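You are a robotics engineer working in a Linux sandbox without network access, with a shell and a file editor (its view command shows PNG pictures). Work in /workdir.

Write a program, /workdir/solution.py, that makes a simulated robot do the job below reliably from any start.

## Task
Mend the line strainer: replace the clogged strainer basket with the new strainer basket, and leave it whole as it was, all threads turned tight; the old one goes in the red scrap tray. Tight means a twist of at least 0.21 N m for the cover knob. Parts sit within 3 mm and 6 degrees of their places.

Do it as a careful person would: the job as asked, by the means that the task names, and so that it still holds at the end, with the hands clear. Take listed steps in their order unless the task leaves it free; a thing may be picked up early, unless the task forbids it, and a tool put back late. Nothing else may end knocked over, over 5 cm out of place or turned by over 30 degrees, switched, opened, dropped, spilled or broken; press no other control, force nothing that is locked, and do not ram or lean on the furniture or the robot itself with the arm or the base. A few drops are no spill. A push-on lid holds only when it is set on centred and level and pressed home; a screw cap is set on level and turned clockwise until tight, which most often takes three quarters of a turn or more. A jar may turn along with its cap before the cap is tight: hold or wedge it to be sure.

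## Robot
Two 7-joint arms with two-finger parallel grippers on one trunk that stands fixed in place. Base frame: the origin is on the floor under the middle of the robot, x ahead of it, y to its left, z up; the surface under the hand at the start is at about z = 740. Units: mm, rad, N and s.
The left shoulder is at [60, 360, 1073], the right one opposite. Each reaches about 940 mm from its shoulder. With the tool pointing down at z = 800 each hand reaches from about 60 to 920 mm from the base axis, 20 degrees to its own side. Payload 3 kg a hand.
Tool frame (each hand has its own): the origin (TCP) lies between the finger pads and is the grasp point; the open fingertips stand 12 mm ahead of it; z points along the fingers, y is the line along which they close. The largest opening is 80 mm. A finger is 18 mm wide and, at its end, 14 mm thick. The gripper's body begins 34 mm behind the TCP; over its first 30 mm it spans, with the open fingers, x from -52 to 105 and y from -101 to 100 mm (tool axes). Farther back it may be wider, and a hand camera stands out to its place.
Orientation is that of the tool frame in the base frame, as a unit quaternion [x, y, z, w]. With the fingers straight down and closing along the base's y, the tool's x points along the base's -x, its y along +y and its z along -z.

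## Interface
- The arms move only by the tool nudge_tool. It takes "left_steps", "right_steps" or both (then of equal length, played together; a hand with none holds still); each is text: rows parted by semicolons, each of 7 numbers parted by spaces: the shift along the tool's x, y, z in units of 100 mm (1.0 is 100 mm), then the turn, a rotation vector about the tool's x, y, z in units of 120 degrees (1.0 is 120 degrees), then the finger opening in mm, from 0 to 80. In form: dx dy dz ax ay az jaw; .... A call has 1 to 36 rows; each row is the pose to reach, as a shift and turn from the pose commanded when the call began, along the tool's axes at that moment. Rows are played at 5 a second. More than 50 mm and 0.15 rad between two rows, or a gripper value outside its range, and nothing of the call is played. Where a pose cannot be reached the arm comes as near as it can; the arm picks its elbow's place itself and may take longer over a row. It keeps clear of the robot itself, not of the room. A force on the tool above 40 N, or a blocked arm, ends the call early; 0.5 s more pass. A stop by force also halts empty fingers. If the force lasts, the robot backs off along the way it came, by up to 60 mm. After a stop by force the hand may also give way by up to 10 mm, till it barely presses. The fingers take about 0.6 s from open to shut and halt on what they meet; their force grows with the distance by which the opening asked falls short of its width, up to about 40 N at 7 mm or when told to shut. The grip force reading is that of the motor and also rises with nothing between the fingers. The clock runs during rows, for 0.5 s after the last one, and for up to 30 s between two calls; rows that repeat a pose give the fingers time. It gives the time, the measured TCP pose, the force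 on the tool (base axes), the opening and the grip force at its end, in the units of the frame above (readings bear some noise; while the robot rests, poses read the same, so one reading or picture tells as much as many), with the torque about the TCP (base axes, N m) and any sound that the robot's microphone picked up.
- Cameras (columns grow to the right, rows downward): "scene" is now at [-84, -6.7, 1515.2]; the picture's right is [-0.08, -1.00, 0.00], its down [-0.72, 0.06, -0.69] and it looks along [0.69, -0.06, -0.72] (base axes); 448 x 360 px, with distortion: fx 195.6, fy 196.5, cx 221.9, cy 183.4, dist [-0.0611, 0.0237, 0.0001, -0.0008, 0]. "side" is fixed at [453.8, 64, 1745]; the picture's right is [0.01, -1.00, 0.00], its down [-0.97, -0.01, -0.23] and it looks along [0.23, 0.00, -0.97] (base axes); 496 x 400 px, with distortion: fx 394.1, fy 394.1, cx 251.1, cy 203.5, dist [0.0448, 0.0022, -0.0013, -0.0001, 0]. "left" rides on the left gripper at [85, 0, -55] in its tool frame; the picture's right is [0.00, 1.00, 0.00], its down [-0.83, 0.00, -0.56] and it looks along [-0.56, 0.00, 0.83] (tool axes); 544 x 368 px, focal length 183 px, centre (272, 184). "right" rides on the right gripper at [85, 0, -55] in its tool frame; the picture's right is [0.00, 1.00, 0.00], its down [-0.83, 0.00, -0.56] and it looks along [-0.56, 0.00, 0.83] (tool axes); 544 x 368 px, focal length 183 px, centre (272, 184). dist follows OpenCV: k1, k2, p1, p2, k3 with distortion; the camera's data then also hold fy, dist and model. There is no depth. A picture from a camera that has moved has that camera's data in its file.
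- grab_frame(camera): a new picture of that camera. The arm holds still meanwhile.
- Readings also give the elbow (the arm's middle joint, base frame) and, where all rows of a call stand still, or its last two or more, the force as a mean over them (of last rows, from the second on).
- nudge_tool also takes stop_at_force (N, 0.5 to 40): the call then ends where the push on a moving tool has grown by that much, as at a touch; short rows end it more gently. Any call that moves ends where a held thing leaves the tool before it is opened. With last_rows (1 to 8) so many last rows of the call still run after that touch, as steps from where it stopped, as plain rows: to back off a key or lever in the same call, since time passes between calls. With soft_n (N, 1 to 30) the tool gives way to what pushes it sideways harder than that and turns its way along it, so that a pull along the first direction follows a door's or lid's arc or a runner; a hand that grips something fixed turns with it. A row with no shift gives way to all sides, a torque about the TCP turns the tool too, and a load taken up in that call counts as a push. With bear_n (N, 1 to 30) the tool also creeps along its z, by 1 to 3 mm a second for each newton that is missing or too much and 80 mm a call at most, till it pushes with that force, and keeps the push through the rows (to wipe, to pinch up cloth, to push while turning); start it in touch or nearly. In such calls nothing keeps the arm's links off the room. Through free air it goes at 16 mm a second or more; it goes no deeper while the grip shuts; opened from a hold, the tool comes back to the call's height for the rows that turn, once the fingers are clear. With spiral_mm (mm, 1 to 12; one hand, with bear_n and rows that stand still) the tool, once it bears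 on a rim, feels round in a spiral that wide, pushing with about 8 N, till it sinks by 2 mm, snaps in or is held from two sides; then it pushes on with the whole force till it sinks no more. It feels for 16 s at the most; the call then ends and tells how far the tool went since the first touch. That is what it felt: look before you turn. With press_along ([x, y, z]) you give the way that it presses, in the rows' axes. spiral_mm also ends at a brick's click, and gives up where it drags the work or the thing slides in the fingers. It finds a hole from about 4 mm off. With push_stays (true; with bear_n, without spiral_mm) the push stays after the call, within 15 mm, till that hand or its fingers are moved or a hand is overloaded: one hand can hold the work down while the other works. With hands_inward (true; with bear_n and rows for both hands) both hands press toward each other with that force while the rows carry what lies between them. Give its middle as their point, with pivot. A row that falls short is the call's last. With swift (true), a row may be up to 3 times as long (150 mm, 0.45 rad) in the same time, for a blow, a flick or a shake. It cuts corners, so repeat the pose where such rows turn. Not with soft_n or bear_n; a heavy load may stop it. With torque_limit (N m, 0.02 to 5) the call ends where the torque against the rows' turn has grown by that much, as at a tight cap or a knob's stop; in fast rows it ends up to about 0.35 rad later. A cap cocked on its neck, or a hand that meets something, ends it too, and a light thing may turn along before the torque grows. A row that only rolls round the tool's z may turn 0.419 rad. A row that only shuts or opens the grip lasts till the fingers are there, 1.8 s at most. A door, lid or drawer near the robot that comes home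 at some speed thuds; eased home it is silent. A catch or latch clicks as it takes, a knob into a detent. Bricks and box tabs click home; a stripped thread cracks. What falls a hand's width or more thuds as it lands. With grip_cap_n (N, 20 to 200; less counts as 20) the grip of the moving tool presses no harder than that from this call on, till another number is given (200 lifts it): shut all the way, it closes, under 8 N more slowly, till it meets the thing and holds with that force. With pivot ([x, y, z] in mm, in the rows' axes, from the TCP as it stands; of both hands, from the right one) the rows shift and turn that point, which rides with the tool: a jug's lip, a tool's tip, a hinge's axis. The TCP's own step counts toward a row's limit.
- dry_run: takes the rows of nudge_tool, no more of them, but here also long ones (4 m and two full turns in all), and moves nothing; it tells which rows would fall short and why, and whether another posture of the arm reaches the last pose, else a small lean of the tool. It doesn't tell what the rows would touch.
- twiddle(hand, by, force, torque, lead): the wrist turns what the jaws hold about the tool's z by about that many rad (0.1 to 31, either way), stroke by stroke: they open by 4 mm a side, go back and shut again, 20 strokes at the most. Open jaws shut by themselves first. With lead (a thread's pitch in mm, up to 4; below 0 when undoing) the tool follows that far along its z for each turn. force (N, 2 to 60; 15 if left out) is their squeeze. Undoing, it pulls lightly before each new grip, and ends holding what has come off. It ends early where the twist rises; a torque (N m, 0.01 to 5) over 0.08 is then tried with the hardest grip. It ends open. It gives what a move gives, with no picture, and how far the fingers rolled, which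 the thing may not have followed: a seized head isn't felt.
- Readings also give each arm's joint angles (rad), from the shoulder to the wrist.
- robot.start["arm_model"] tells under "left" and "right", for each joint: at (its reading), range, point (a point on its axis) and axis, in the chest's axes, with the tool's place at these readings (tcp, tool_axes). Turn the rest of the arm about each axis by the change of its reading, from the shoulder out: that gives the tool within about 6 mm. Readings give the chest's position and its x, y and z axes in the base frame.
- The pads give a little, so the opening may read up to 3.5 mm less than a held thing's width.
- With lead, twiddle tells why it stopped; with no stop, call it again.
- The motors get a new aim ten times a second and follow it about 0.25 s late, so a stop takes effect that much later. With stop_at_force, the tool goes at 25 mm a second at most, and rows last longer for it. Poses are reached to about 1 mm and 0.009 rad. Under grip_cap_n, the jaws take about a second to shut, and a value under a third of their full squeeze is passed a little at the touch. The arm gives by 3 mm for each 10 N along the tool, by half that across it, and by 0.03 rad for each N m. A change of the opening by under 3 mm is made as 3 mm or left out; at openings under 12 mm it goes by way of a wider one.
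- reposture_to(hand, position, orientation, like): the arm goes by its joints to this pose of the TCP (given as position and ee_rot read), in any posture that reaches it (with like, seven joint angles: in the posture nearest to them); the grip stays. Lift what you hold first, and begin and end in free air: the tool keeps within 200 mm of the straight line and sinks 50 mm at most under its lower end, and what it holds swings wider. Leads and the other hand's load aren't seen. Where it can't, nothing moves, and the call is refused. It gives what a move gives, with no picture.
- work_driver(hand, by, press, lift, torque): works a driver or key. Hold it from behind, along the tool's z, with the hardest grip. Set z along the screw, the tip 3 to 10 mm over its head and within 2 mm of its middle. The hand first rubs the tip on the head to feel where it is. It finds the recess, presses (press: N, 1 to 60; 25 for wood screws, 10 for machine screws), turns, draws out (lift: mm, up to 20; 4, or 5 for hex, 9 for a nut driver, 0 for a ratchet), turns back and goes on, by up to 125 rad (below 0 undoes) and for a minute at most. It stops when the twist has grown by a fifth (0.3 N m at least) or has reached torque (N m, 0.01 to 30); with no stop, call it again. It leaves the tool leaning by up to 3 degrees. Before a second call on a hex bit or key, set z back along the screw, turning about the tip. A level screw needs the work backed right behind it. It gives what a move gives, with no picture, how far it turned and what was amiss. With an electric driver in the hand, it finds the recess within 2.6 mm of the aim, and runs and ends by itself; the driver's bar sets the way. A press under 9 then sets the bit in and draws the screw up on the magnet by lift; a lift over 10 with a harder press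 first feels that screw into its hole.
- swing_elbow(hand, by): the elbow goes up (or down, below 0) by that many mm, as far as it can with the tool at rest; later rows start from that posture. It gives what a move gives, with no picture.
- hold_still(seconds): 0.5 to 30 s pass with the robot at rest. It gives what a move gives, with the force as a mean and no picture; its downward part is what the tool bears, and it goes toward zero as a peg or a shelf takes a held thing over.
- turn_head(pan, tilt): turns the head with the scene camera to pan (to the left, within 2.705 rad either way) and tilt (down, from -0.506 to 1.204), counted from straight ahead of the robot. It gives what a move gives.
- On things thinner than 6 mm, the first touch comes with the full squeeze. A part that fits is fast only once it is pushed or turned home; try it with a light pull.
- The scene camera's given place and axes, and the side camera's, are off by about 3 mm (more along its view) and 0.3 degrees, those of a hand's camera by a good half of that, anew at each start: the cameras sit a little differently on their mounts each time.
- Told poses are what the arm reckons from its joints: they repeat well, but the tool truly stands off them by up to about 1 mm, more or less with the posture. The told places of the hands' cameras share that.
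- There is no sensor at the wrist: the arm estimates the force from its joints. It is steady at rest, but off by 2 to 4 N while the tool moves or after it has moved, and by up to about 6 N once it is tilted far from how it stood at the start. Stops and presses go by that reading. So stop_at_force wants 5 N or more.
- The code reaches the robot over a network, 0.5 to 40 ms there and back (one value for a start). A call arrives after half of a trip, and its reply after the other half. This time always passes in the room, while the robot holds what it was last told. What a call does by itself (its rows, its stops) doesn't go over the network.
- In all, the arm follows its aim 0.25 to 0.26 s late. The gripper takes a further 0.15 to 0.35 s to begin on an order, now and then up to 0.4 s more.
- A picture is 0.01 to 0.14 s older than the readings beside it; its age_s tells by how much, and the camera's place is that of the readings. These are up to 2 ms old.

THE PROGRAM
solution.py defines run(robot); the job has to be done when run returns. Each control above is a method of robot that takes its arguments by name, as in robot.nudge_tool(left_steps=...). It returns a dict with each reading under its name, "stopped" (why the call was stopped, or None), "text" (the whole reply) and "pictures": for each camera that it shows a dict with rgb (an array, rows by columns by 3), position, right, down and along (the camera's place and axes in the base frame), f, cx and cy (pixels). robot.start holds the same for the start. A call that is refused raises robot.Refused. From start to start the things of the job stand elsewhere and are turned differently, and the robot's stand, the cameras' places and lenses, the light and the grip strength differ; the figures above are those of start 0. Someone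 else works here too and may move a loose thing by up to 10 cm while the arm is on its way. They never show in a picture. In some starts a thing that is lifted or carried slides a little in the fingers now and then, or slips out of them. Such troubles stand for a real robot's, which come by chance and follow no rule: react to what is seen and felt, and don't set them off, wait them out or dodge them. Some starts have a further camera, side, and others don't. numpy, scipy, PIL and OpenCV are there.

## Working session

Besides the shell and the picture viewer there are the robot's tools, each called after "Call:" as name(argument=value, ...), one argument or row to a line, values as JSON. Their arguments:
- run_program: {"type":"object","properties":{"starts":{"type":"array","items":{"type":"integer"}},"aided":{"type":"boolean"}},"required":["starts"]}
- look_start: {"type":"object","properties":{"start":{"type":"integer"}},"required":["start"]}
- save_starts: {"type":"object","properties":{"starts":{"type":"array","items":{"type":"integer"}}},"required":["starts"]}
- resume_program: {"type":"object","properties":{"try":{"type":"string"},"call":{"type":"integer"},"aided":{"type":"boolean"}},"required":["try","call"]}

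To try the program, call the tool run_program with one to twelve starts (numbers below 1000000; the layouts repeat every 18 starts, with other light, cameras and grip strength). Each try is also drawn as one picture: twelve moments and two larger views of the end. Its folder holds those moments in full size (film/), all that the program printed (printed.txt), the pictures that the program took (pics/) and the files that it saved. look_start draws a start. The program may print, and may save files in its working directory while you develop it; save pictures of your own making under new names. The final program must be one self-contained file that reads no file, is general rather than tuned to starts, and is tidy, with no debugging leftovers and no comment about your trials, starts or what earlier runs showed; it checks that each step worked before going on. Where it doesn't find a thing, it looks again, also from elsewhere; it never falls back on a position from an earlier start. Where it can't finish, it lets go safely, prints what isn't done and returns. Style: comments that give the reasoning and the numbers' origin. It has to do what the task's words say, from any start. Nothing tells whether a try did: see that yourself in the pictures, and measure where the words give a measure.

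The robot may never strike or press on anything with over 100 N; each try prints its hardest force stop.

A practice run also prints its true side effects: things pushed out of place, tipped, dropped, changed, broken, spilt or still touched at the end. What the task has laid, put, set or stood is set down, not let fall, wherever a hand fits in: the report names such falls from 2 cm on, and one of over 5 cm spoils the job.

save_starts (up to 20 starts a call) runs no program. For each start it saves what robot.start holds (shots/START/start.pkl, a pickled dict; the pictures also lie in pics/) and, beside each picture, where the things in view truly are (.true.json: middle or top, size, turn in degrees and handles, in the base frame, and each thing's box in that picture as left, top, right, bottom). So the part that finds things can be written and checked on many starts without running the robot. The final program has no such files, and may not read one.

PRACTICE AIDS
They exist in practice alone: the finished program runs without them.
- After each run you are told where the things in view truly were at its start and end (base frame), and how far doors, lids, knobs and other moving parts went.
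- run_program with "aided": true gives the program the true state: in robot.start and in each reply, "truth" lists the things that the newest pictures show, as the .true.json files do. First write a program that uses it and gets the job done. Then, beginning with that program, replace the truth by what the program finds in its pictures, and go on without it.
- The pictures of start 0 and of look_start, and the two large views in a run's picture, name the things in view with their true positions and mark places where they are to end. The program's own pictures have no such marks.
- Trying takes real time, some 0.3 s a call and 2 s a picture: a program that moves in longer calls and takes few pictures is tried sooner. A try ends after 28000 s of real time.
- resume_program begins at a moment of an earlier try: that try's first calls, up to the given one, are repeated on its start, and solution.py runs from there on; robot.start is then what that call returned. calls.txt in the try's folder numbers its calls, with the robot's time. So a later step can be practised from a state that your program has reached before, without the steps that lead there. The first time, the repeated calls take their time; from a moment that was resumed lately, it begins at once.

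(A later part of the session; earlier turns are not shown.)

```bash
cd /workdir && cat dev/p5_job.py | sed -n 1,330p
```

```text
# ---------------------------------------------------------------------------
# Looking about and getting about
# ---------------------------------------------------------------------------

FEWEST = 30     # edge samples that a match needs; a knob has 60 in a picture from close by
BERTH = 12.0    # mm kept from everything on the way, and HEADROOM more over it:
HEADROOM = 10.0   # a load can slide about 18 mm in the fingers before it falls
CLOSE = 2.5     # mm kept from everything where the hand grips or lets go
OVERVIEW = TABLE + 250   # from this height a hand's camera sees some 700 mm of the table


class Bench:
    """The arms and the things, and how to find the things and move among them."""

    def __init__(self, robot):
        self.robot, self.readings = robot, dict(robot.start)
        self.arms = [Arm(robot, self.readings, name) for name in ("left", "right")]
        self.active, self.overviews = None, []
        self.housing = Part("housing", housing_shape())
        self.tray = Part("scrap tray", tray_shape())
        self.leaflet = Part("leaflet", leaflet_shape())
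        # The first grip keeps the fingertips 3 mm or more over what the part stands on. The
        # tilts besides 0, 90 and 180 are those at which a part lies on two of its rims.
        self.cover = Part("cover", cover_shape(), False, (0, 116, 180), 40, (26,), 33.8, 48)
        self.knobs = [Part("knob", knob_shape(), True, (0, 43, 90, 180), 20, (15, 18, 11, 5, 0), 31, 40) for _ in range(2)]
        self.old, self.new = (Part(f"{age} basket", basket_shape(), True, (0, 90), 20, (91,), 13.4, 34)
                              for age in ("clogged", "new"))
        self.parts = [self.housing, self.tray, self.leaflet, self.cover, *self.knobs, self.old, self.new]
        # Where the parts go in the housing; a knob first rests on the start of its thread.
        self.studs = [standing([x, 0, KNOB_SEAT + THREAD]) for x in (STUD, -STUD)]
        self.seats = {self.cover: [standing(UP * COVER_SEAT)], self.old: [standing(UP * BASKET_SEAT)],
                      self.new: [standing(UP * BASKET_SEAT)], self.knobs[0]: self.studs, self.knobs[1]: self.studs}

    def ground(self, margin, without=None):
        return Ground([(part.shape, part.pose) for part in self.parts if part is not without and part.pose], margin)

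    def above(self, arm, pose):
        """This pose of the hand, raised until hand and load pass over everything."""
        return pose.moved(UP * max(0.0, self.ground(BERTH, arm.load).lift(arm.skin(pose)) + HEADROOM))

    def travel(self, arm, goal, within=1.5, jaw=None):
        """Up, across and down. A load is kept as low as the things on the way allow, so that
        it doesn't fall far if it slips. The other arm is put out of the way first."""
        if self.active is not arm:
            other, = (a for a in self.arms if a is not arm)
            self.park(other)
            self.active = arm
        if jaw is not None:
            arm.open(jaw)
        self.fly(arm, goal, within)

    @staticmethod
    def home(arm):
        """In front of its own shoulder and high up, where the other arm doesn't come."""
        return arm.at(np.r_[arm.shoulder[:2] + [390, 70 * arm.side], OVERVIEW + 10])

    def park(self, arm):
        if length(arm.pose.p - self.home(arm).p) > 10:
            self.fly(arm, self.home(arm), within=10)

    def fly(self, arm, goal, within):
        ground = self.ground(BERTH, arm.load)
        path = paced([arm.state(arm.pose), arm.state(goal)], 8)
        need = np.array([state[2] + ground.lift(arm.skin(arm.pose_of(state))) + HEADROOM for state in path])
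        need[[0, -1]] = np.maximum(need[[0, -1]], path[[0, -1], 2])
        heights = np.minimum(np.maximum.accumulate(need), np.maximum.accumulate(need[::-1])[::-1])
        if arm.load is None:
            heights[:] = heights.max()
        by = [np.r_[path[k, :2], heights[i:i + 2].max(), path[k, 3:]] for i in range(len(path) - 1) for k in (i, i + 1)]
        arm.go(goal, by, 35 if arm.load is None else 20, within)

    def look(self, arm):
        picture = self.robot.grab_frame(camera=arm.name)["pictures"][arm.name]
        return View(picture, arm.pose.p, float(arm.read("grip_width")), arm.mount, self.parts)

    def look_from_other_side(self, arm):
        turned = (self.above(arm, arm.pose.spun(angle)) for angle in (math.pi, 2.2, -2.2, 1.2, -1.2))
        self.travel(arm, next(filter(arm.reaches, turned), arm.pose), within=4)
        return self.look(arm)

    def hover(self, point, roll=0.0):
        """Bring a hand over the point, or as near to it as one reaches."""
        arms = [arm for arm in self.arms if arm.load is not None] or self.arms
        for back in range(0, 500, 20):
            for arm in sorted(arms, key=lambda a: length(point - a.shoulder) - 80 * (a is self.active)):
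                home = self.home(arm).p
                pose = self.above(arm, arm.at(point + unit((home - point) * FLAT) * back, roll * -arm.side))
                if arm.reaches(pose):
                    self.travel(arm, pose, within=4)
                    if arm.load is None:
                        arm.open(80)   # which gives a free view between the fingers
                    return arm
        raise Trouble("no arm gets there to look")

    def accept(self, part, match):
        """Take a sure match for the part's pose. Over one of its seats it rides on the housing."""
        if match.share < part.sure or match.found < FEWEST:
            part.doubted = match
            return False
        # If a doubted match proves right, the part is harder to see in this light than thought.
        if part.doubted and part.doubted.pose and length(part.doubted.pose.p - match.pose.p) < 2:
            part.sure = np.clip(0.85 * part.doubted.share, 0.3, part.sure)
        mounted = self.housing.pose and match.pose.tilt < 0.1 and any(
            length((self.housing.pose(seat.p) - match.pose.p) * FLAT) < 4 for seat in self.seats.get(part, ()))
        part.base, part.doubted = self.housing if mounted else Room, None
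        part.pose = match.pose
        return True

    def settle(self, part, views):
        """Fit a part that should be about where it is thought to be; else it counts as lost."""
        sought, pose = self.as_seen(part), part.pose
        part.lose()
        leads = scan(sought.shape, [pose.moved(-pose.p)], views, pose.p, 10)
        matches = [sought.refine(start, views, 6) for start in [pose] + [lead[1] for lead in leads]]
        return self.accept(part, max(matches, key=lambda match: match.merit))

    def examine(self, part, arm, thorough=False):
        """Look at a part from close above it; tells whether it is there."""
        views = [self.look(arm)]
        if thorough or part.pose.tilt > 0.05:
            views.append(self.look_from_other_side(arm))
        if part.base is self.housing and not self.settle(self.housing, views):
            return False
        return self.settle(part, views)

    def viewpoints(self, part):
        """(place to look from, roll, radius to search): round where the part was, then all over."""
        if part.last_seen is not None:
            for roll, radius in ((0, 140), (2.6, 140), (-1.6, 260)):
                yield part.last_seen.p, roll, radius
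        for x, y in ((480, 0), (750, 0), (700, 350), (700, -350), (450, 400), (450, -400)):
            for roll in (0, 2.6):
                yield np.array([x, y, 0]), roll, 450

    def find(self, part):
        """Look for a lost part from one place after another, and make sure of it from close by."""
        sought, last, guesses, views = self.as_seen(part), part.last_seen, [], []
        fell = part.grips and last is not None
        if fell:
            # It may have sunk straight down, or back into the housing, perhaps not all the way.
            ground = self.ground(0)
            guesses = [last.moved(UP * ground.lift(last(part.shape.skin)))]
            guesses += [self.housing.pose @ seat.moved(UP * rise) for seat in self.seats[part] for rise in range(-6, 78, 3)]
        for point, roll, radius in self.viewpoints(part):
            views.append(self.look(self.hover(point * FLAT + UP * OVERVIEW, roll)))
            if len(views) < 2:
                continue
            matches = [sought.search(views[-3:], self.ground(0), point, radius, guesses)]
            if fell and radius < 200 and matches[0].share < 0.75:
                matches.append(sought.search_propped(views[-3:], self.ground(0), last))
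            match = max(matches, key=lambda m: m.merit)
            if match.share >= LIKELY and match.found >= FEWEST and self.confirm(part, match.pose, guesses):
                return
        raise Trouble(f"the {part.name} is nowhere to be seen")

    def confirm(self, part, pose, guesses):
        """Look from two sides, 90 mm over it, at what seems to be the lost part."""
        sought, last, middle = self.as_seen(part), part.last_seen, pose(part.shape.middle)
        arm = self.hover(middle * FLAT + UP * (pose(sought.shape.points)[:, 2].max() + 90))
        views = [self.look(arm), self.look_from_other_side(arm)]
        matches = sought.refine(pose, views, 10), sought.search(views, self.ground(0), middle, 0, guesses)
        match = max(matches, key=lambda m: m.merit)
        # Nothing tells the two ends of a part apart, so it is taken to have turned least.
        if last is not None and match.pose.R[:, 0] @ last.R[:, 0] < 0:
            match.pose = match.pose.spun(math.pi)
        return self.accept(part, match)

    def as_seen(self, part):
        """The housing shows together with what is mounted on it."""
        if part is not self.housing:
            return part
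        riders = [(other.shape, other.local.p) for other in self.parts if other.base is part]
        return Part(part.name, joined((part.shape, 0), *riders))

    def know(self, *parts):
        for part in parts:
            if part.pose is None:
                self.find(part if part.local is None else part.base)

    def survey(self):
        """Find the things in the first pictures of the two hands, or else look about for them."""
        for arm in self.arms:
            view = View(self.robot.start["pictures"][arm.name], arm.pose.p, arm.jaw, MOUNT, self.parts)
            for _ in range(3):
                mount, agreement = calibrate([view])
                if agreement > 0.7:
                    arm.mount = mount
                    break
                view = self.look(arm)
            view.set_mount(arm.mount)
            self.overviews.append(view)
        for part in (self.cover, self.old):
            part.base, part.local = self.housing, self.seats[part][0]
        for knob, stud in zip(self.knobs, self.studs):
            knob.base, knob.local = self.housing, stud.moved(-UP * THREAD)
        middle = sum(view.eye(UP * 400) for view in self.overviews) / 2
        upright_basket = Part(self.new.name, self.new.shape, True)
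        for part, sought in ((self.tray, self.tray), (self.housing, self.as_seen(self.housing)),
                             (self.leaflet, self.leaflet), (self.new, upright_basket)):
            match = sought.search(self.overviews, self.ground(0), middle, 450)
            if match.share >= 0.5 and match.found >= 40:
                part.pose = standing(match.pose.p * FLAT + UP * TABLE, match.pose.yaw)
        self.know(self.housing, self.tray, self.new)


# ---------------------------------------------------------------------------
# Carrying a part
# ---------------------------------------------------------------------------

ACROSS = np.array([[0.0, 1, 0], [1, 0, 0], [0, 0, -1]])   # fingers down a part's z, closing along its x
SPINS = np.radians(np.arange(0, 360, 15))
TRIES = 10

Plan = collections.namedtuple("Plan", "arm grasp base seat")   # grasp: in the part's frame; seat: in the base's


class Carrier(Bench):
    """Takes a part from where it is to where it belongs, whatever happens on the way."""

    def spots(self, part, gap, toward):
        """Places on the robot's side of the housing with `gap` mm of bare table all round
        the part, off the ways that the baskets take; those nearest to `toward` come first."""
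        housing = self.housing.pose.p
        taken = [other.pose(other.shape.skin) for other in self.parts if other is not part and other.pose]
        taken += [np.linspace(housing, end.pose.p, 20) for end in (self.tray, self.new) if end is not part and end.pose]
        tree = cKDTree(np.vstack(taken)[:, :2])
        foot = standing([0, 0, 0], self.housing.pose.yaw)(part.shape.points * FLAT)
        places = box(np.arange(-240, 1, 20), np.arange(-440, 441, 20), (0,)) + housing * FLAT + UP * TABLE
        room = np.array([tree.query((foot + p)[:, :2])[0].min() for p in places])

        def bare(p):
            corners = p + ring(part.shape.size / 2 + gap / 2, 0, n=12)
            return any(view.shows(corners, part.shape).all() and view.clutter(corners) < 20 for view in self.overviews)

        return sorted(places[room >= min(gap, room.max())], key=lambda p: length(p - toward) + 100 * (not bare(p)))

    def strain(self, arm, hand, part, ground):
        """How awkward this pose of the hand is; infinite where the hand has no room, or where the
        arm doesn't reach it or the place 130 mm over it that a basket needs to clear the housing."""
        wrist, allowed = arm.wrist(hand)
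        if not (allowed and arm.reaches(hand.moved(UP * 130)) and arm.reaches(drawn_back(hand))):
            return math.inf
        if any(ground.lift(arm.skin(pose, part.jaw)) > 0 for pose in (hand, drawn_back(hand))):
            return math.inf
        return 4 * length(tilt_of(hand)) + 0.4 * abs(arm.roll_of(hand)) + length(wrist - arm.shoulder) / 700

    def plan(self, part, base, seats, most_lean=62):
        """The least awkward way to take the part and to put it on one of the seats, or None.
        The fingers close about level, so that the part hangs between them."""
        ground, pose, options = self.ground(CLOSE, part), part.pose, []

        def fit_for(hand):
            return abs(hand.R[2, 1]) < 0.25 and -hand.R[2, 2] > math.cos(math.radians(most_lean))

        for slant in np.radians(np.arange(-180, 180, 5)):
            for spin in SPINS:
                for rank, height in enumerate(part.grips):
                    grasp = Pose(UP * height, turn(UP * spin) @ turn([slant, 0, 0]) @ ACROSS)
                    if fit_for(pose @ grasp):
                        options.append((4 * length(tilt_of(pose @ grasp)) + rank, rank, spin, grasp))
        best, least = None, math.inf
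        for bound, rank, spin, grasp in sorted(options, key=lambda option: option[0]):
            for arm in self.arms if bound < least else ():
                cost = rank + 0.2 * (arm is not self.active) + self.strain(arm, pose @ grasp, part, ground)
                for seat in seats if cost < least and part.admits(grasp) else ():
                    seat = seat.spun(-spin) if part.is_round else seat
                    hand = base.pose @ seat @ grasp
                    if fit_for(hand) and cost + 4 * length(tilt_of(hand)) + 0.4 * abs(arm.roll_of(hand)) < least:
                        total = cost + self.strain(arm, hand, part, ground)
                        if total < least:
                            best, least = Plan(arm, grasp, base, seat), total
        return best

    def route(self, part, base, seat):
        """The next carry toward the seat (with none: toward a free spot on the table). A part that
        lies is first set on its foot: a hand that takes it leaning one way and puts it down leaning
        the other way turns it by up to 90 degrees. Failing that, it is laid out more handily."""
        if seat is None:
            yaw = part.pose.yaw if part.pose.tilt < 0.3 else self.housing.pose.yaw
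            seat = standing(self.spots(part, 45, part.pose.p)[0], yaw)
        seats = [seat.spun(spin) for spin in SPINS] if part.is_round else [seat]
        if base is self.tray and part.pose.tilt > 0.6:   # scrap may lie
            seats += [part.rest(tilt, yaw).moved(seat.p) for tilt in (90, -90) for yaw in (0, math.pi)]
        plan = self.plan(part, base, seats, most_lean=38)
        if plan is not None:
            return plan
        spots = [self.spots(part, gap, (base.pose @ seat).p)[0] for gap in (70, 110, 150)]
        for tilt in [*range(0, part.steady + 1, 10)] + [t + more for t in part.tilts if 80 < t < 180 for more in (0, 10)]:
            for spot in spots:
                # Its x lies along the arm, for a hand leans far to the sides, but not toward the arm's reach.
                ahead = min(self.arms, key=lambda arm: length(spot - arm.shoulder)).bearing(spot)
                yaws = ahead + (SPINS if tilt <= part.steady else np.array([0, math.pi]))
                plan = self.plan(part, Room, [part.rest(t, yaw).moved(spot) for t in {tilt, -tilt} for yaw in yaws])
                if plan is not None:
                    return plan
        part.lose()
        raise Trouble(f"no hand can take the {part.name} where it lies")

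    def take(self, part, base, seat):
        """Go over the part, see where it is by now, grip it and draw it out of where it sits."""
        for _ in range(4):
            self.know(self.housing, part, base)
            plan = self.route(part, base, seat)
            arm, hand = plan.arm, part.pose @ plan.grasp
            self.travel(arm, self.above(arm, drawn_back(hand)), jaw=part.jaw)
            if self.examine(part, arm) and length((part.pose @ plan.grasp).p - hand.p) < 5:
                break
        else:
            raise Trouble(f"the {part.name} isn't where it was seen")
        self.reach_down(arm, part.pose @ plan.grasp)
        arm.grip(part)
        # Closing, the fingers bring the part to their middle and square it between the pads.
        local = arm.pose.inverse() @ part.pose
        pinch, axis = local(plan.grasp.p), local.R[:, 2]
        square = turn(np.cross(axis, unit(axis * [1, 0, 1])))
        depth = self.ground(CLOSE, part).lift(part.pose(part.shape.skin))
        part.base, arm.load = arm, part
        part.local = Pose(pinch * [1, 0, 1], square) @ local.moved(-pinch)
        # The cover weighs 3.5 N and a basket rubs; a knob that is still fast mustn't tip the housing.
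        if arm.feel(arm.pose.moved(UP * (depth + 10)), TOUCH if part in self.knobs else 2 * TOUCH, step=5):
            raise Trouble(f"the {part.name} doesn't come free")
        return plan

    def reach_down(self, arm, hand):
        """Straight down, and the last of the way along the fingers."""
        self.travel(arm, self.above(arm, drawn_back(hand)), within=1.2)
        if arm.feel(hand, step=5, by=[arm.state(drawn_back(hand))]):
            raise Trouble("the fingers met something on their way down")
```

```bash
cd /workdir && cat dev/p5_job.py | sed -n 330,600p
```

```text
            raise Trouble("the fingers met something on their way down")
        arm.go(hand)

    def check_grip(self, arm, view):
        """See how the load sits in the fingers: it may have slid down, swung or twisted."""
        part, pose = arm.load, arm.load.pose
        start = max((pose.moved(-UP * slide) for slide in range(-4, 21)), key=lambda q: evidence(part.shape, q, [view]))
        closing = unit(view.tool.R[:, 1] * FLAT)
        frame = Pose(view.tool.p, np.column_stack([np.cross(closing, UP), closing, UP]))
        for freedom, reaches in (((0.3, 0.2, 3, 0.005, 0.05, 0.05), (4, 3, 2, 1.5, 1.5)),
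                                 ((3, 1, 5, 0.03, 0.3, 0.2), (14, 14, 10, 7, 5, 3, 2, 1.5))):
            match = fit(part.shape, start, [view], np.multiply(freedom, [1, 1, 1, 1, 1, not part.is_round]), reaches, frame)
            if match.share >= SURE:
                part.pose = view.held[part] = match.pose
                return
        raise Trouble(f"the {part.name} can't be made out in the fingers")

    def put(self, arm, base, seat):
        """Carry the load over its seat, see where both are, and lower it by feel until it bears."""
        part = arm.load

        def hand(rise=0.0):
            return (base.pose @ seat @ part.local.inverse()).moved(UP * rise)

        def gap():
            return arm.pose.p[2] - hand().p[2]

        for _ in range(4):
            self.know(base)
            aim = hand()
            self.travel(arm, self.above(arm, aim), within=2.5)
            view = self.look(arm)
            self.check_grip(arm, view)
            if base is not Room and (not self.settle(base, [view]) or length((hand().p - aim.p) * FLAT) > 6):
                continue
            depth = self.ground(CLOSE, part).lift((base.pose @ seat)(part.shape.skin))
            met = arm.feel(hand(depth + 1), step=5)
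            if not met:
                if base is self.housing:
                    arm.go(hand(depth + 1), within=0.9)
                met = arm.feel(hand(-8), step=3)
            if gap() > 3:   # it may have slid on the way down
                self.check_grip(arm, self.look(arm))
            if gap() > 6 and base is self.housing and length((arm.pose.p - hand().p) * FLAT) < 2:
                arm.play([STILL] * 3, bear_n=8, spiral_mm=3)
                met = arm.feel(arm.pose.moved(-UP * (gap() + 8)), step=3)
            # The last 6 mm of a stud hold a knob a little; let go, it sinks by itself.
            if met and gap() <= 6:
                return self.let_go(arm, base, seat)
            arm.feel(arm.pose.moved(UP * max(10, depth + 10 - gap())), 2 * TOUCH, step=5)
        raise Trouble(f"the {part.name} doesn't go into its place")

    def let_go(self, arm, base, seat):
        part = arm.load
        arm.open(part.jaw)
        part.base, part.local = base, seat
        back = drawn_back(arm.pose)
        arm.go(self.above(arm, back), [arm.state(back)], step=15, within=4)

    def recover(self):
        """After a mishap: set down what is held, open the hand and raise it."""
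        arm = self.active
        if arm is None:
            return
        part = arm.load
        if part is not None:
            try:
                if self.ground(0, part).lift(part.pose(part.shape.skin)) < -3:   # it hangs free
                    spot = self.spots(part, 45, part.pose.p)[0]
                    self.put(arm, Room, part.laid(part.pose.R).moved(spot))
            except Trouble as trouble:
                print("While setting it aside:", trouble)
            if arm.load is not None:
                arm.feel(arm.pose.moved(UP * (TABLE - arm.pose.p[2])))
                arm.open(part.jaw)
            part.lose()
        elif arm.jaw == 0 and arm.width > 3:
            arm.open(min(80, arm.width + 8))
        # What has fallen comes to rest meanwhile.
        arm.go(arm.pose.moved(UP * max(20, OVERVIEW - 60 - arm.pose.p[2])), step=15, within=15)
        self.readings.update(self.robot.hold_still(seconds=2))

    def retry(self, step, *arguments):
        """Do a step until it tells that it has worked."""
        for _ in range(TRIES):
            try:
                if step(*arguments):
                    return
            except Trouble as trouble:
                print("Trying again:", trouble)
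                self.recover()
        raise Trouble(f"it didn't work in {TRIES} tries")

    def carry(self, part, base=Room, seat=None):
        """One carry toward the seat; tells whether the part is then seen to be there."""
        plan = self.take(part, base, seat)
        self.put(plan.arm, plan.base, plan.seat)
        if plan.base is Room and plan.seat.tilt > 0.05:
            part.lose()   # left to settle or to roll; it has to be looked for afresh
            return False
        if plan.base is not base or not self.examine(part, plan.arm):
            return False
        if base is not self.housing:
            return base is Room or self.in_tray(part)
        if self.sits(part, seat):
            part.local = plan.seat   # which holds it more closely than one picture tells
            return True
        return False

    def sits(self, part, seat):
        """The task allows 3 mm and 6 degrees; the seats leave the parts less play than that."""
        if part.base is not self.housing or part.pose.tilt > 0.05:
            return False
        off = part.local.p - seat.p
        return length(off * FLAT) < 2.5 and off[2] < 2.5

    def in_tray(self, part):
        corners = self.tray.pose.local(part.pose(part.shape.points))
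        return (abs(corners[:, :2]) < [70, 60]).all() and corners[:, 2].min() < TRAY_FLOOR + 4


# ---------------------------------------------------------------------------
# The job
# ---------------------------------------------------------------------------

TURN_GRIP = 13.7   # deep enough to pass on 0.5 N m, with the fingertips 1.7 mm over the cover
TIGHT = 0.21       # N m, from the task
TORQUE_NOISE = 0.09   # N m, the scatter of one reading


class Job(Carrier):
    def grasp_knob(self, knob):
        """Centre an open hand on a knob that sits on its stud; gives the arm."""
        for _ in range(4):
            self.know(knob)
            thought = knob.pose.p
            arm = min(self.arms, key=lambda a: length(thought - a.shoulder) - 40 * (a is self.active))
            self.travel(arm, self.above(arm, arm.at(thought + UP * TURN_GRIP)), within=2.5, jaw=knob.jaw)
            if self.examine(knob, arm, thorough=True) and length(knob.pose.p - thought) < 8:
                hand = arm.at(knob.pose.p + UP * TURN_GRIP, arm.roll_of(arm.pose))
                arm.go(hand.moved(UP * (arm.pose.p[2] - hand.p[2])))
                if arm.feel(hand.moved(UP * 3), step=5):
                    raise Trouble("the fingers met something on their way down")
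                return arm
        raise Trouble("the knob isn't where it was seen")

    def regrip(self, arm, knob, roll):
        """Open a little, roll back 7 mm higher (else the fingers graze the cover's boss) and shut again.
        Gives the torque readings meanwhile: they show the reading's zero, which is up to 0.15 N m off."""
        arm.open(knob.width + 8)
        zeros = [arm.read("torque")[2]]
        arm.spin(roll - arm.roll_of(arm.pose), rest=1, rise=7)
        arm.go(arm.at(knob.pose.p + UP * TURN_GRIP, roll))
        zeros.append(arm.read("torque")[2])
        arm.grip(knob)
        return zeros + [arm.read("torque")[2]]

    def stroke(self, arm, knob, to, **how):
        """Turn the gripped knob until the hand has this roll; gives the angle and why it stopped."""
        before = arm.roll_of(arm.pose)
        stopped = arm.spin(to - before, **how)
        angle = arm.roll_of(arm.pose) - before
        height = np.clip(knob.local.p[2] + angle / (2 * math.pi), KNOB_SEAT, KNOB_SEAT + THREAD)
        knob.local = standing(knob.local.p * FLAT + UP * height)
        return abs(angle), stopped

    def height_after(self, arm, knob):
        """Let go of the knob and see from two sides how high it stands over its seat (to 1.5 mm)."""
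        arm.open(knob.width + 8)
        arm.go(self.above(arm, arm.pose), step=15, within=4)
        if not self.examine(knob, arm, thorough=True):
            raise Trouble("the knob can't be made out")
        return knob.pose.p[2] - TABLE - KNOB_SEAT

    def unscrew(self, knob):
        """Turn the knob by its whole thread and two thirds of a turn more."""
        arm, turned = self.grasp_knob(knob), 0.0
        for _ in range(12):
            self.regrip(arm, knob, arm.rolls[0])
            turned += self.stroke(arm, knob, arm.rolls[1])[0]
            if turned > (THREAD + 0.67) * 2 * math.pi:
                break
        return self.height_after(arm, knob) > THREAD / 2

    def twist(self, arm, knob, zero):
        """Turn on in small steps and average the torque, until it is surely over what is asked.
        Gives that torque, or None if the knob still turns freely or the wrist is at its end."""
        torques = []
        while len(torques) < 20 and arm.roll_of(arm.pose) > arm.rolls[0] + 0.05:
            self.stroke(arm, knob, arm.roll_of(arm.pose) - 0.04, rest=1)
            torques.append(arm.read("torque")[2] - zero)
            for count in range(4, len(torques) + 1):
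                mean = np.mean(torques[-count:])
                if mean > TIGHT + 0.03 + 2 * TORQUE_NOISE / math.sqrt(count):
                    return mean
            if len(torques) >= 5 and np.mean(torques[-5:]) < 0.05:
                break
        return None

    def tighten(self, knob):
        """Screw the knob down, slowly for the last turn, until the twist rises and is measured."""
        arm, torque, zeros = self.grasp_knob(knob), None, []
        for _ in range(14):
            zeros += self.regrip(arm, knob, arm.rolls[1])
            near = knob.local.p[2] < KNOB_SEAT + 1.8
            torque = self.twist(arm, knob, np.mean(zeros)) if near else None
            # A torque limit under 0.25 N m is set off by the noise alone.
            if not torque and self.stroke(arm, knob, arm.rolls[0], step=0.16 if near else 0.4, torque_limit=0.3)[1]:
                torque = self.twist(arm, knob, np.mean(zeros))
            if torque:
                break
        if self.height_after(arm, knob) > THREAD / 2:   # the thread hasn't caught, or has caught askew
            self.retry(self.take_off, knob)
            return False
        if torque:
            print(f"A knob is tight at {torque:.2f} N m.")
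        return bool(torque)

    def take_off(self, knob):
        self.know(knob)
        if knob.base is self.housing and not self.unscrew(knob):
            return False
        return self.carry(knob)

    def fasten(self, knob, stud):
        self.know(knob)
        return (self.sits(knob, stud) or self.carry(knob, self.housing, stud)) and self.tighten(knob)

    def scrap_is_in_tray(self):
        """A last look, since somebody else works here too."""
        views = [self.look(self.hover(self.old.pose.p * FLAT + UP * (OVERVIEW - 60)))] if self.old.pose else []
        if views and self.settle(self.tray, views) and self.settle(self.old, views) and self.in_tray(self.old):
            return True
        return self.carry(self.old, self.tray, standing(UP * TRAY_FLOOR))

    def steps(self):
        housing, (first, second) = self.housing, self.knobs
        return [("take off the first knob", self.take_off, first),
                ("take off the second knob", self.take_off, second),
                ("take off the cover", self.carry, self.cover),
                ("put the clogged basket in the scrap tray", self.carry, self.old, self.tray, standing(UP * TRAY_FLOOR)),
                ("put the new basket in the housing", self.carry, self.new, housing, self.seats[self.new][0]),
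                ("put the cover back", self.carry, self.cover, housing, self.seats[self.cover][0]),
                ("screw the second knob tight", self.fasten, second, self.studs[1]),
                ("screw the first knob tight", self.fasten, first, self.studs[0]),
                ("see that the clogged basket is still in the tray", self.scrap_is_in_tray)]

    def clear_hands(self):
        for arm in self.arms:
            try:
                if arm.load is not None or arm.jaw == 0:
                    self.active = arm
                    self.recover()
                self.park(arm)
            except Trouble as trouble:
                print(f"The {arm.name} hand may not be clear:", trouble)


def run(robot):
    job = Job(robot)
    left = job.steps()
    try:
        job.survey()
        while left:
            job.retry(*left[0][1:])
            print("Done:", left.pop(0)[0])
    except Trouble as trouble:
        print(f"Giving up: {trouble}. Not done: " + "; ".join(step[0] for step in left) + ".")
    job.clear_hands()
```

```bash
cd /workdir && cat dev/p3_parts.py; cat dev/hook.py dev/drop.py; cat lg2.sh dev/ed.py dev/ld.py
```

```text
# ---------------------------------------------------------------------------
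# The parts (mm; measured in hand-camera pictures; z counts from each part's foot)
# ---------------------------------------------------------------------------

STUD = 57.9          # the studs stand this far either way along the housing's x
COVER_SEAT = 96.0    # where the cover lies on the housing
KNOB_SEAT = 103.0    # where a tight knob bears on the cover
BASKET_SEAT = 22.0   # where a basket stands in the housing
THREAD = 6.0         # a knob rises this far before it is free, at 1 mm a turn
TRAY_FLOOR = 4.0
SURE = 0.5           # from close by a right fit finds 0.55 to 0.95 of the edges, a wrong one under 0.45
LIKELY = 0.4         # from afar, enough to go and have a closer look


def housing_shape():
    solids = [(box((-74, 74), (-53.8, 53.8), (0, 11)), BLUE, 3),    # foot plate
              (lathe((29, 11), (29, 91.5), n=16), None, 0),          # body
              (box((-78, 78), (-13, 13), (20, 80)), None, 0)]        # pipes
    for end in (1, -1):                                              # lugs and their studs
        solids += [(box((27 * end, 70.2 * end), (-11.2, 11.2), (86, 95)), EITHER, 3),
                   (lathe((2.8, 95), (2.8, 117.5), x=STUD * end, n=12), EITHER, 2)]
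    seal = [(ring(28, COVER_SEAT), RED, 2), (ring(24.7, COVER_SEAT), BLUE, 2)]
    return Shape(solids, seal, [lathe((29, 91.5), (28, COVER_SEAT), n=16)])


def cover_shape():
    plate = np.vstack([ring(r, z, x=x) for r, x in ((29.1, 0), (12.9, STUD), (12.9, -STUD)) for z in (0, 7)])
    holes = [(ring(3.35, z, x=x, n=16), DARK, 1) for x in (STUD, -STUD) for z in (0, 7)]
    return Shape([(plate, EITHER, 2), (lathe((16.7, 7), (16.7, 27)), EITHER, 2),
                  (lathe((17.3, 27), (17.3, 29.9), (12.95, 33.9)), EITHER, 2)],
                 [(ring(12.95, 33.9), EITHER, 2)] + holes)


def knob_shape():
    return Shape([(lathe((15.1, 6.1), (16.4, 7.1), (16.4, 15.7), (15.5, 17.4)), DARK, 2),
                  (lathe((8.5, 0), (8.5, 6.1)), None, 0)],
                 [(ring(8.5, 0), LIGHT, 2)])   # the brass hub's face


def basket_shape():
    return Shape([(lathe((20.2, 0), (21.1, 1.2), (21.1, 70.6), (20.2, 71.8)), EITHER, 2),
                  (lathe((7, 76.7), (7, 96.5), (4.8, 99.4)), EITHER, 2)],
                 [(ring(17.65, 71.8), DARK, 2)])


def tray_shape():
    outline = np.vstack([ring(r, z, x=x, y=y, n=12) for x in (-63, 63) for y in (-53, 53) for r, z in ((7.5, 0), (12, 29))])
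    walls = [box((66 * s, 70 * s), (-58, 58), (0, 29)) for s in (1, -1)]
    walls += [box((-68, 68), (56 * s, 60 * s), (0, 29)) for s in (1, -1)]
    floor = box((-68, 68), (-58, 58), (0, TRAY_FLOOR))
    return Shape([(corners, None, 0) for corners in walls + [floor]], [(outline, RED, 3)])


def leaflet_shape():
    """The instructions stand on the table like a tent, their light face toward the robot."""
    tent = np.vstack([box((-210, 210), (-96.5, 96.5), (0,)), box((-210, 210), (0,), (265,))])
    return Shape([(tent, None, 0)], [(tent[tent[:, 1] >= 0] + [0, 1, 0], LIGHT, 3)])


def joined(*placed):
    """One shape made of several (shape, shift) pairs."""
    return Shape(*([(corners + shift, kind, spacing) for shape, shift in placed
                    for corners, kind, spacing in getattr(shape, which)] for which in ("solids", "marks")))


class Room:
    """What a thing rides on when it stands by itself."""
    pose = Pose([0, 0, 0])


class Part:
    """A thing of the job. It rides on a `base` (the room, another part or a hand) at the
    pose `local`, which is None while it is lost. It can come to rest at these `tilts` (degrees
    about its x), and from up to `steady` degrees it settles on its foot. It is taken at one of
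    the heights `grips`, where it is round and `width` wide, with the fingers opened to `jaw`."""

    def __init__(self, name, shape, is_round=False, tilts=(0,), steady=0, grips=(), width=0.0, jaw=0.0):
        self.name, self.shape, self.is_round = name, shape, is_round
        self.tilts, self.steady, self.grips, self.width, self.jaw = tilts, steady, grips, width, jaw
        self.base, self.local, self.last_seen = Room, None, None
        self.sure, self.doubted = SURE, None

    @property
    def pose(self):
        return None if self.local is None or self.base.pose is None else self.base.pose @ self.local

    @pose.setter
    def pose(self, pose):
        self.local = self.base.pose.inverse() @ pose

    def lose(self):
        self.base, self.local, self.last_seen = Room, None, self.pose or self.last_seen

    def laid(self, axes):
        """The part with these axes, its lowest point at the height 0 and its middle over the origin."""
        return Pose(-(axes @ self.shape.middle) * FLAT - UP * (self.shape.points @ axes[2]).min(), axes)

    def rest(self, tilt, yaw):
        return self.laid(turn(UP * yaw) @ turn([math.radians(tilt), 0, 0]))

    def rests(self):
        """All ways to rest that look different, 10 degrees apart."""
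        counts = {tilt: 36 if tilt % 180 else 1 if self.is_round else 18 for tilt in self.tilts}
        return [self.rest(tilt, math.radians(10 * k)) for tilt in self.tilts for k in range(counts[tilt])]

    def leanings(self, yaw):
        """Ways to be propped up, some 12 degrees apart. What is caught as it falls hasn't spun far."""
        tilts = np.radians(np.arange(12, 130 if self.is_round else 70, 12))
        axes = np.vstack([ring(tilt, 0, n=round(30 * math.sin(tilt))) for tilt in tilts])
        spins = [0] if self.is_round else np.radians(np.arange(-30, 31, 10))
        return [self.laid(turn(axis) @ turn(UP * (yaw + spin))) for axis in axes for spin in spins]

    def refine(self, pose, views, reach):
        """Fit the part from a pose that is up to `reach` pixels off. One view can't tell
        height from distance, so the height is then kept; two also show a thing that is propped up."""
        reaches = (reach, 0.6 * reach, 3, 2, 1.5, 1.5)
        stereo = len(views) > 1 and bool(self.grips)

        def at_its_tilt(start):
            yaw = 0 if self.is_round and start.tilt < 0.01 else 0.1
            return fit(self.shape, start, views, (5, 5, 2 * stereo, 0, 0, yaw), reaches)

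        matches = [at_its_tilt(pose)]
        if stereo:
            matches.append(fit(self.shape, pose, views, (5, 5, 5, 0.2, 0.2, 0.2), (1.5 * reach, reach) + reaches))
            loose, top = matches[-1].pose, UP * self.shape.high[2] * 0.7
            if loose.tilt < 0.35:
                matches.append(at_its_tilt(standing(loose(top) - top, loose.yaw)))
        # A tilt lets any shape meet a few more edges, so it has to be clearly better to be believed.
        for match in matches:
            resting = min(abs(match.pose.tilt - math.radians(tilt)) for tilt in self.tilts) < 0.01
            match.merit -= match.found * (0.08 * (match.pose.tilt > 0.01) + 0.12 * (not resting))
        return max(matches, key=lambda match: match.merit)

    def best(self, leads, views, ground, guesses=()):
        """The best match that starts from the leads of a scan or from a guess."""
        # The scan minds neither what hides a pose nor whether something else is there.
        leads = [(pose, blur) for _, pose, blur in sorted(leads, key=lambda lead: -lead[0])[:300]
                 if ground.lift(pose(self.shape.skin)) < 16][:120]
        starts = []
        for group, count in ((leads, 10), ([(pose, 2) for pose in guesses], 3)):
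            starts += sorted(group, key=lambda lead: -evidence(self.shape, lead[0], views, lead[1]))[:count]
        matches = [self.refine(pose, views, 2 + 2 * blur) for pose, blur in starts]
        # A fit that ends in mid-air, or inside something, has followed other edges.
        sound = [match for match in matches if -8 < ground.lift(match.pose(self.shape.skin)) < 16
                 or any(length(match.pose.p - pose.p) < 6 for pose in guesses)]
        return max(sound, key=lambda match: match.merit, default=Match(None))

    def search(self, views, ground, centre, radius, guesses=()):
        """The best match among the guesses and all ways to rest within `radius` of `centre`."""
        rests, half = self.rests(), max(20.0, self.shape.size / 4)
        count = int(radius / half / 2 + 0.5)
        steps = np.arange(-count, count + 1) * 2 * half
        # A thing that is carried may have come down on top of another one.
        leads = [lead for tile in box(steps, steps, (TABLE,)) + centre * FLAT if tile[0] > NEAREST
                 for lead in scan(self.shape, rests, views, tile, half, ground if self.grips else None)[:3]]
        return self.best(leads, views, ground, guesses)

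    def search_propped(self, views, ground, fell):
        """The best match among the ways to lean on something near the pose from which it fell."""
        tile = fell(self.shape.middle) * FLAT + UP * TABLE
        if ground.lift(tile + box(*[np.arange(-100, 101, 4)] * 2, (0,))) < 1:
            return Match(None)
        return self.best(scan(self.shape, self.leanings(fell.yaw), views, tile, 65, ground), views, ground)

    def admits(self, grasp):
        """Whether the open hand can slide along its fingers into this pose (the part's frame)."""
        return self.shape.free_share(grasp(-UP * 1e5), grasp(hand_skin(self.jaw)), 1.0).min() == 1


# ===== development hooks (not in the final file) =====
import pickle,builtins,time,traceback
np.set_printoptions(precision=1,suppress=True,linewidth=200)
_out=open('out.txt','w')
def note(*a):
    _out.write('[%d t%.0f] '%(TAP.n,TAP.t)+' '.join(map(str,a))+'\n'); _out.flush()
def print(*a):
    note('##',*a)
    if not str(a[0]).startswith(('Done','A knob')): builtins.print('[%d]'%TAP.n,*a)
TRUE={'housing':'strainer housing','scrap tray':'red scrap tray','cover':'strainer cover','knob':'cover knob','clogged basket':'clogged strainer basket','new basket':'new strainer basket','leaflet':'leaflet'}
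class Tap:
    def __init__(s,robot): s.r=robot; s.start=robot.start; s.Refused=robot.Refused; s.truth=robot.start.get('truth') or []; s.n=0; s.t=0; s.k=0; s.log=open('log.txt','w')
    def __getattr__(s,name):
        def f(**k):
            o=getattr(s.r,name)(**k); s.n+=1
            if o.get('truth'): s.truth=o['truth']
            s.t=o.get('t',s.t)
            h='left' if 'left_steps' in k else 'right'
            if name=='nudge_tool':
                s.log.write('%d t%.1f %s r%d %s p%s F%s T%s w%s q%s %s\n'%(s.n,s.t,h[0],k[h+'_steps'].count(';')+1,' '.join('%s=%s'%(a[:4],b) for a,b in k.items() if 'steps' not in a),o[h+'_position'],o[h+'_force'],o[h+'_torque'],o[h+'_grip_width'],[round(q,2) for q in o[h+'_joint angles'][2:]],o['stopped'] or ''))
                s.log.write('      '+' '.join('%s%s y%d t%d'%(t['name'][:3]+t['name'][-3:],[int(c) for c in t['centre']],t['yaw'],t['tilt']) for t in s.truth if 'centre' in t)+'\n'); s.log.flush()
            return o
        return f
def err(part,pose):
    c=[t for t in TAP.truth if t['name']==TRUE[part.name] and 'centre' in t]
    if not c or pose is None: return ''
    m=pose(part.shape.middle); t=min(c,key=lambda t:length(m-t['centre']))
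    return 'err %s truetilt %d'%(m-t['centre'],t['tilt'])
def show(p): return 'None' if p is None else '%s y%.1f t%.1f'%(p.p,57.3*p.yaw,57.3*p.tilt)
def wrapm(cls,name,after):
    f=getattr(cls,name)
    def g(*a,**k):
        t=time.time(); r=f(*a,**k); after(r,time.time()-t,*a,**k); return r
    setattr(cls,name,g)
def save_view(v,dt,job,arm):
    TAP.k+=1; e=v.tool@MOUNT
    pic=dict(rgb=v.rgb.astype(np.uint8),f=v.f,cx=v.centre[0]+.5,cy=v.centre[1]+.5,right=e.R[:,0],down=e.R[:,1],along=e.R[:,2])
    pickle.dump(dict(picture=pic,hand=arm.name,tcp=v.tool.p,jaw=v.jaw,truth=TAP.truth,mount=(arm.mount.p,arm.mount.R),poses=[p.pose and (p.pose.p,p.pose.R) for p in job.parts],
        load=arm.load and job.parts.index(arm.load),call=TAP.n),open('%03d.pkl'%TAP.k,'wb'))
wrapm(Bench,'look',save_view)
_acc=Bench.accept
def acc(job,part,m):
    r=_acc(job,part,m); note('  accept',part.name,'pic',TAP.k,r,'s%.2f f%d'%(m.share,m.found),show(m.pose),err(part,m.pose)); return r
Bench.accept=acc
wrapm(Part,'search',lambda m,dt,part,views,*a:note('  search',part.name,'pic',TAP.k,'s%.2f f%d'%(m.share,m.found),show(m.pose),err(part,m.pose),'%.0fs'%dt))
wrapm(Carrier,'route',lambda p,dt,job,part,*a:note(' route',part.name,p.arm.name,'lean %.0f->%.0f roll %.1f->%.1f'%tuple([57.3*length(tilt_of(h)) for h in (part.pose@p.grasp,p.base.pose@p.seat@p.grasp)]+[p.arm.roll_of(h) for h in (part.pose@p.grasp,p.base.pose@p.seat@p.grasp)]),'h',p.grasp.p[2],'to',show(p.base.pose@p.seat),'%.1fs'%dt))
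_cg=Carrier.check_grip
def cg(job,arm,view):
    part=arm.load; b=part.pose; _cg(job,arm,view); a=part.pose
    note('  grip',part.name,'pic',TAP.k,'d',a.p-b.p,'rot',57.3*Rotation.from_matrix(a.R@b.R.T).as_rotvec(),err(part,a))
Carrier.check_grip=cg
_lg=Carrier.let_go
def lg(job,arm,base,seat):
    note('  let go',arm.load.name,'off',arm.load.pose.p-(base.pose@seat).p,'F',arm.read('force')); return _lg(job,arm,base,seat)
Carrier.let_go=lg
wrapm(Job,'twist',lambda r,dt,job,arm,knob,z:note('  twist',r,'zero %.2f h %.1f'%(z,knob.local.p[2])))
_run=run
def run(robot):
    global TAP
    TAP=Tap(robot)
    try: _run(TAP)
    except Exception: builtins.print(traceback.format_exc()[-1500:]); note(traceback.format_exc())


# ===== injected drops =====
import random,zlib
DROP={'rows':None,'n':0,'rng':None}
_rd=Carrier.reach_down
def rd(job,arm,hand):
    if DROP['rng'] is None: DROP['rng']=random.Random(zlib.crc32(np.asarray(TAP.start['pictures']['left']['rgb']).tobytes())+SEED)
    r=DROP['rng']; DROP['rows']=r.randint(6,34) if DROP['n']<MOST and r.random()<CHANCE else None
    return _rd(job,arm,hand)
Carrier.reach_down=rd
_play=Arm.play
def play(arm,rows,**feel):
    if arm.load is not None and DROP['rows'] is not None:
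        k=DROP['rows']
        if len(rows)>k:
            DROP['rows']=None; DROP['n']+=1
            if k: _play(arm,rows[:k],**feel)
            print('INJECTED DROP',arm.load.name,show(arm.load.pose))
            arm.robot.nudge_tool(**{arm.name+'_steps':'0 0 0 0 0 0 %d'%(arm.load.width+8)})
            return _play(arm,[STILL]*2)
        DROP['rows']-=len(rows)
    return _play(arm,rows,**feel)
Arm.play=play
SEED,MOST,CHANCE=1,3,0.4
#!/bin/bash
# lg2.sh run from to : compact log with housing and knob truth
python3 - "$@" <<'P'
import sys,re
L=open('/workdir/runs/%s/log.txt'%sys.argv[1]).read().split('\n'); a,b=int(sys.argv[2]),int(sys.argv[3]); keys=sys.argv[4:] or ['string','covnob']
for l,t in zip(L[::2],L[1::2]):
    if a<=int(l.split()[0])<=b:
        l=re.sub(r' q\[[^]]*, ([-0-9.]+)\]',r' q\1',l).replace(', ',',')
        print(l[:150],'|',' '.join(m.replace(', ',',') for k in keys for m in re.findall(k+r'\[[^]]*\] y-?\d+ t\d+',t)).replace('string','H').replace('covnob','K').replace(' t0',''))
P
def sub(f,a,b):
    s=open(f).read(); assert s.count(a)==1,(f,s.count(a),a[:60]); open(f,'w').write(s.replace(a,b))
def between(f,a,b,new):
    s=open(f).read(); assert s.count(a)==1,(f,s.count(a),a[:60]); i=s.index(a); j=s.index(b,i); open(f,'w').write(s[:i]+new+s[j:])
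P0,P1,P2,P3,P4,P5=['/workdir/dev/'+n+'.py' for n in 'p0_head p1_shape p2_view p3_parts p4_arm p5_job'.split()]
import pickle,sys,time,glob,os
exec(open('/workdir/solution.py').read())
np.set_printoptions(precision=1,suppress=True,linewidth=180)
class R: pass
def job_for(start):
    r=R(); r.start=pickle.load(open(f'/workdir/shots/{start%18}/start.pkl','rb')); return Job(r)
def load(j,run,k,set_poses=True):
    d=pickle.load(open(f'/workdir/runs/{run}/{k:03d}.pkl','rb'))
    if set_poses:
        for p,q in zip(j.parts,d['poses']):
            p.base=Room; p.local=q and Pose(*q)
    v=View(d['picture'],d['tcp'],d['jaw'],Pose(*d['mount']),j.parts); v.d=d
    return v
def show(p): return 'None' if p is None else '%s y%.1f t%.1f'%(p.p,57.3*p.yaw,57.3*p.tilt)
def tr(v,name): return [(t['centre'],t['yaw'],t['tilt']) for t in v.d['truth'] if t['name'].startswith(name) and 'centre' in t]
def draw(views,shape,pose,out='/workdir/v/a.png',k=2,half=90):
    ims=[]
    for v in views:
        im=cv2.resize((255*(v.rgb/255)**.7).astype(np.uint8),None,fx=k,fy=k,interpolation=cv2.INTER_CUBIC)
        P,N,K=shape.edges(pose,v); uv=v.project(P)[0]
        if len(P):
            o,c=v.find_edges(uv,N,K,1.5)
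            for q,a,b in zip(uv,o,c): cv2.circle(im,tuple(((q+.5)*k).astype(int).tolist()),1,(0,255,0) if abs(a)<.9 and b>CONTRAST else (255,0,0),-1)
        c=np.clip((v.project(pose(shape.middle))[0]*k).astype(int),half*k,np.array(im.shape[1::-1])-half*k); ims.append(im[c[1]-half*k:c[1]+half*k,c[0]-half*k:c[0]+half*k])
    cv2.imwrite(out,np.hstack(ims)[...,::-1])
```

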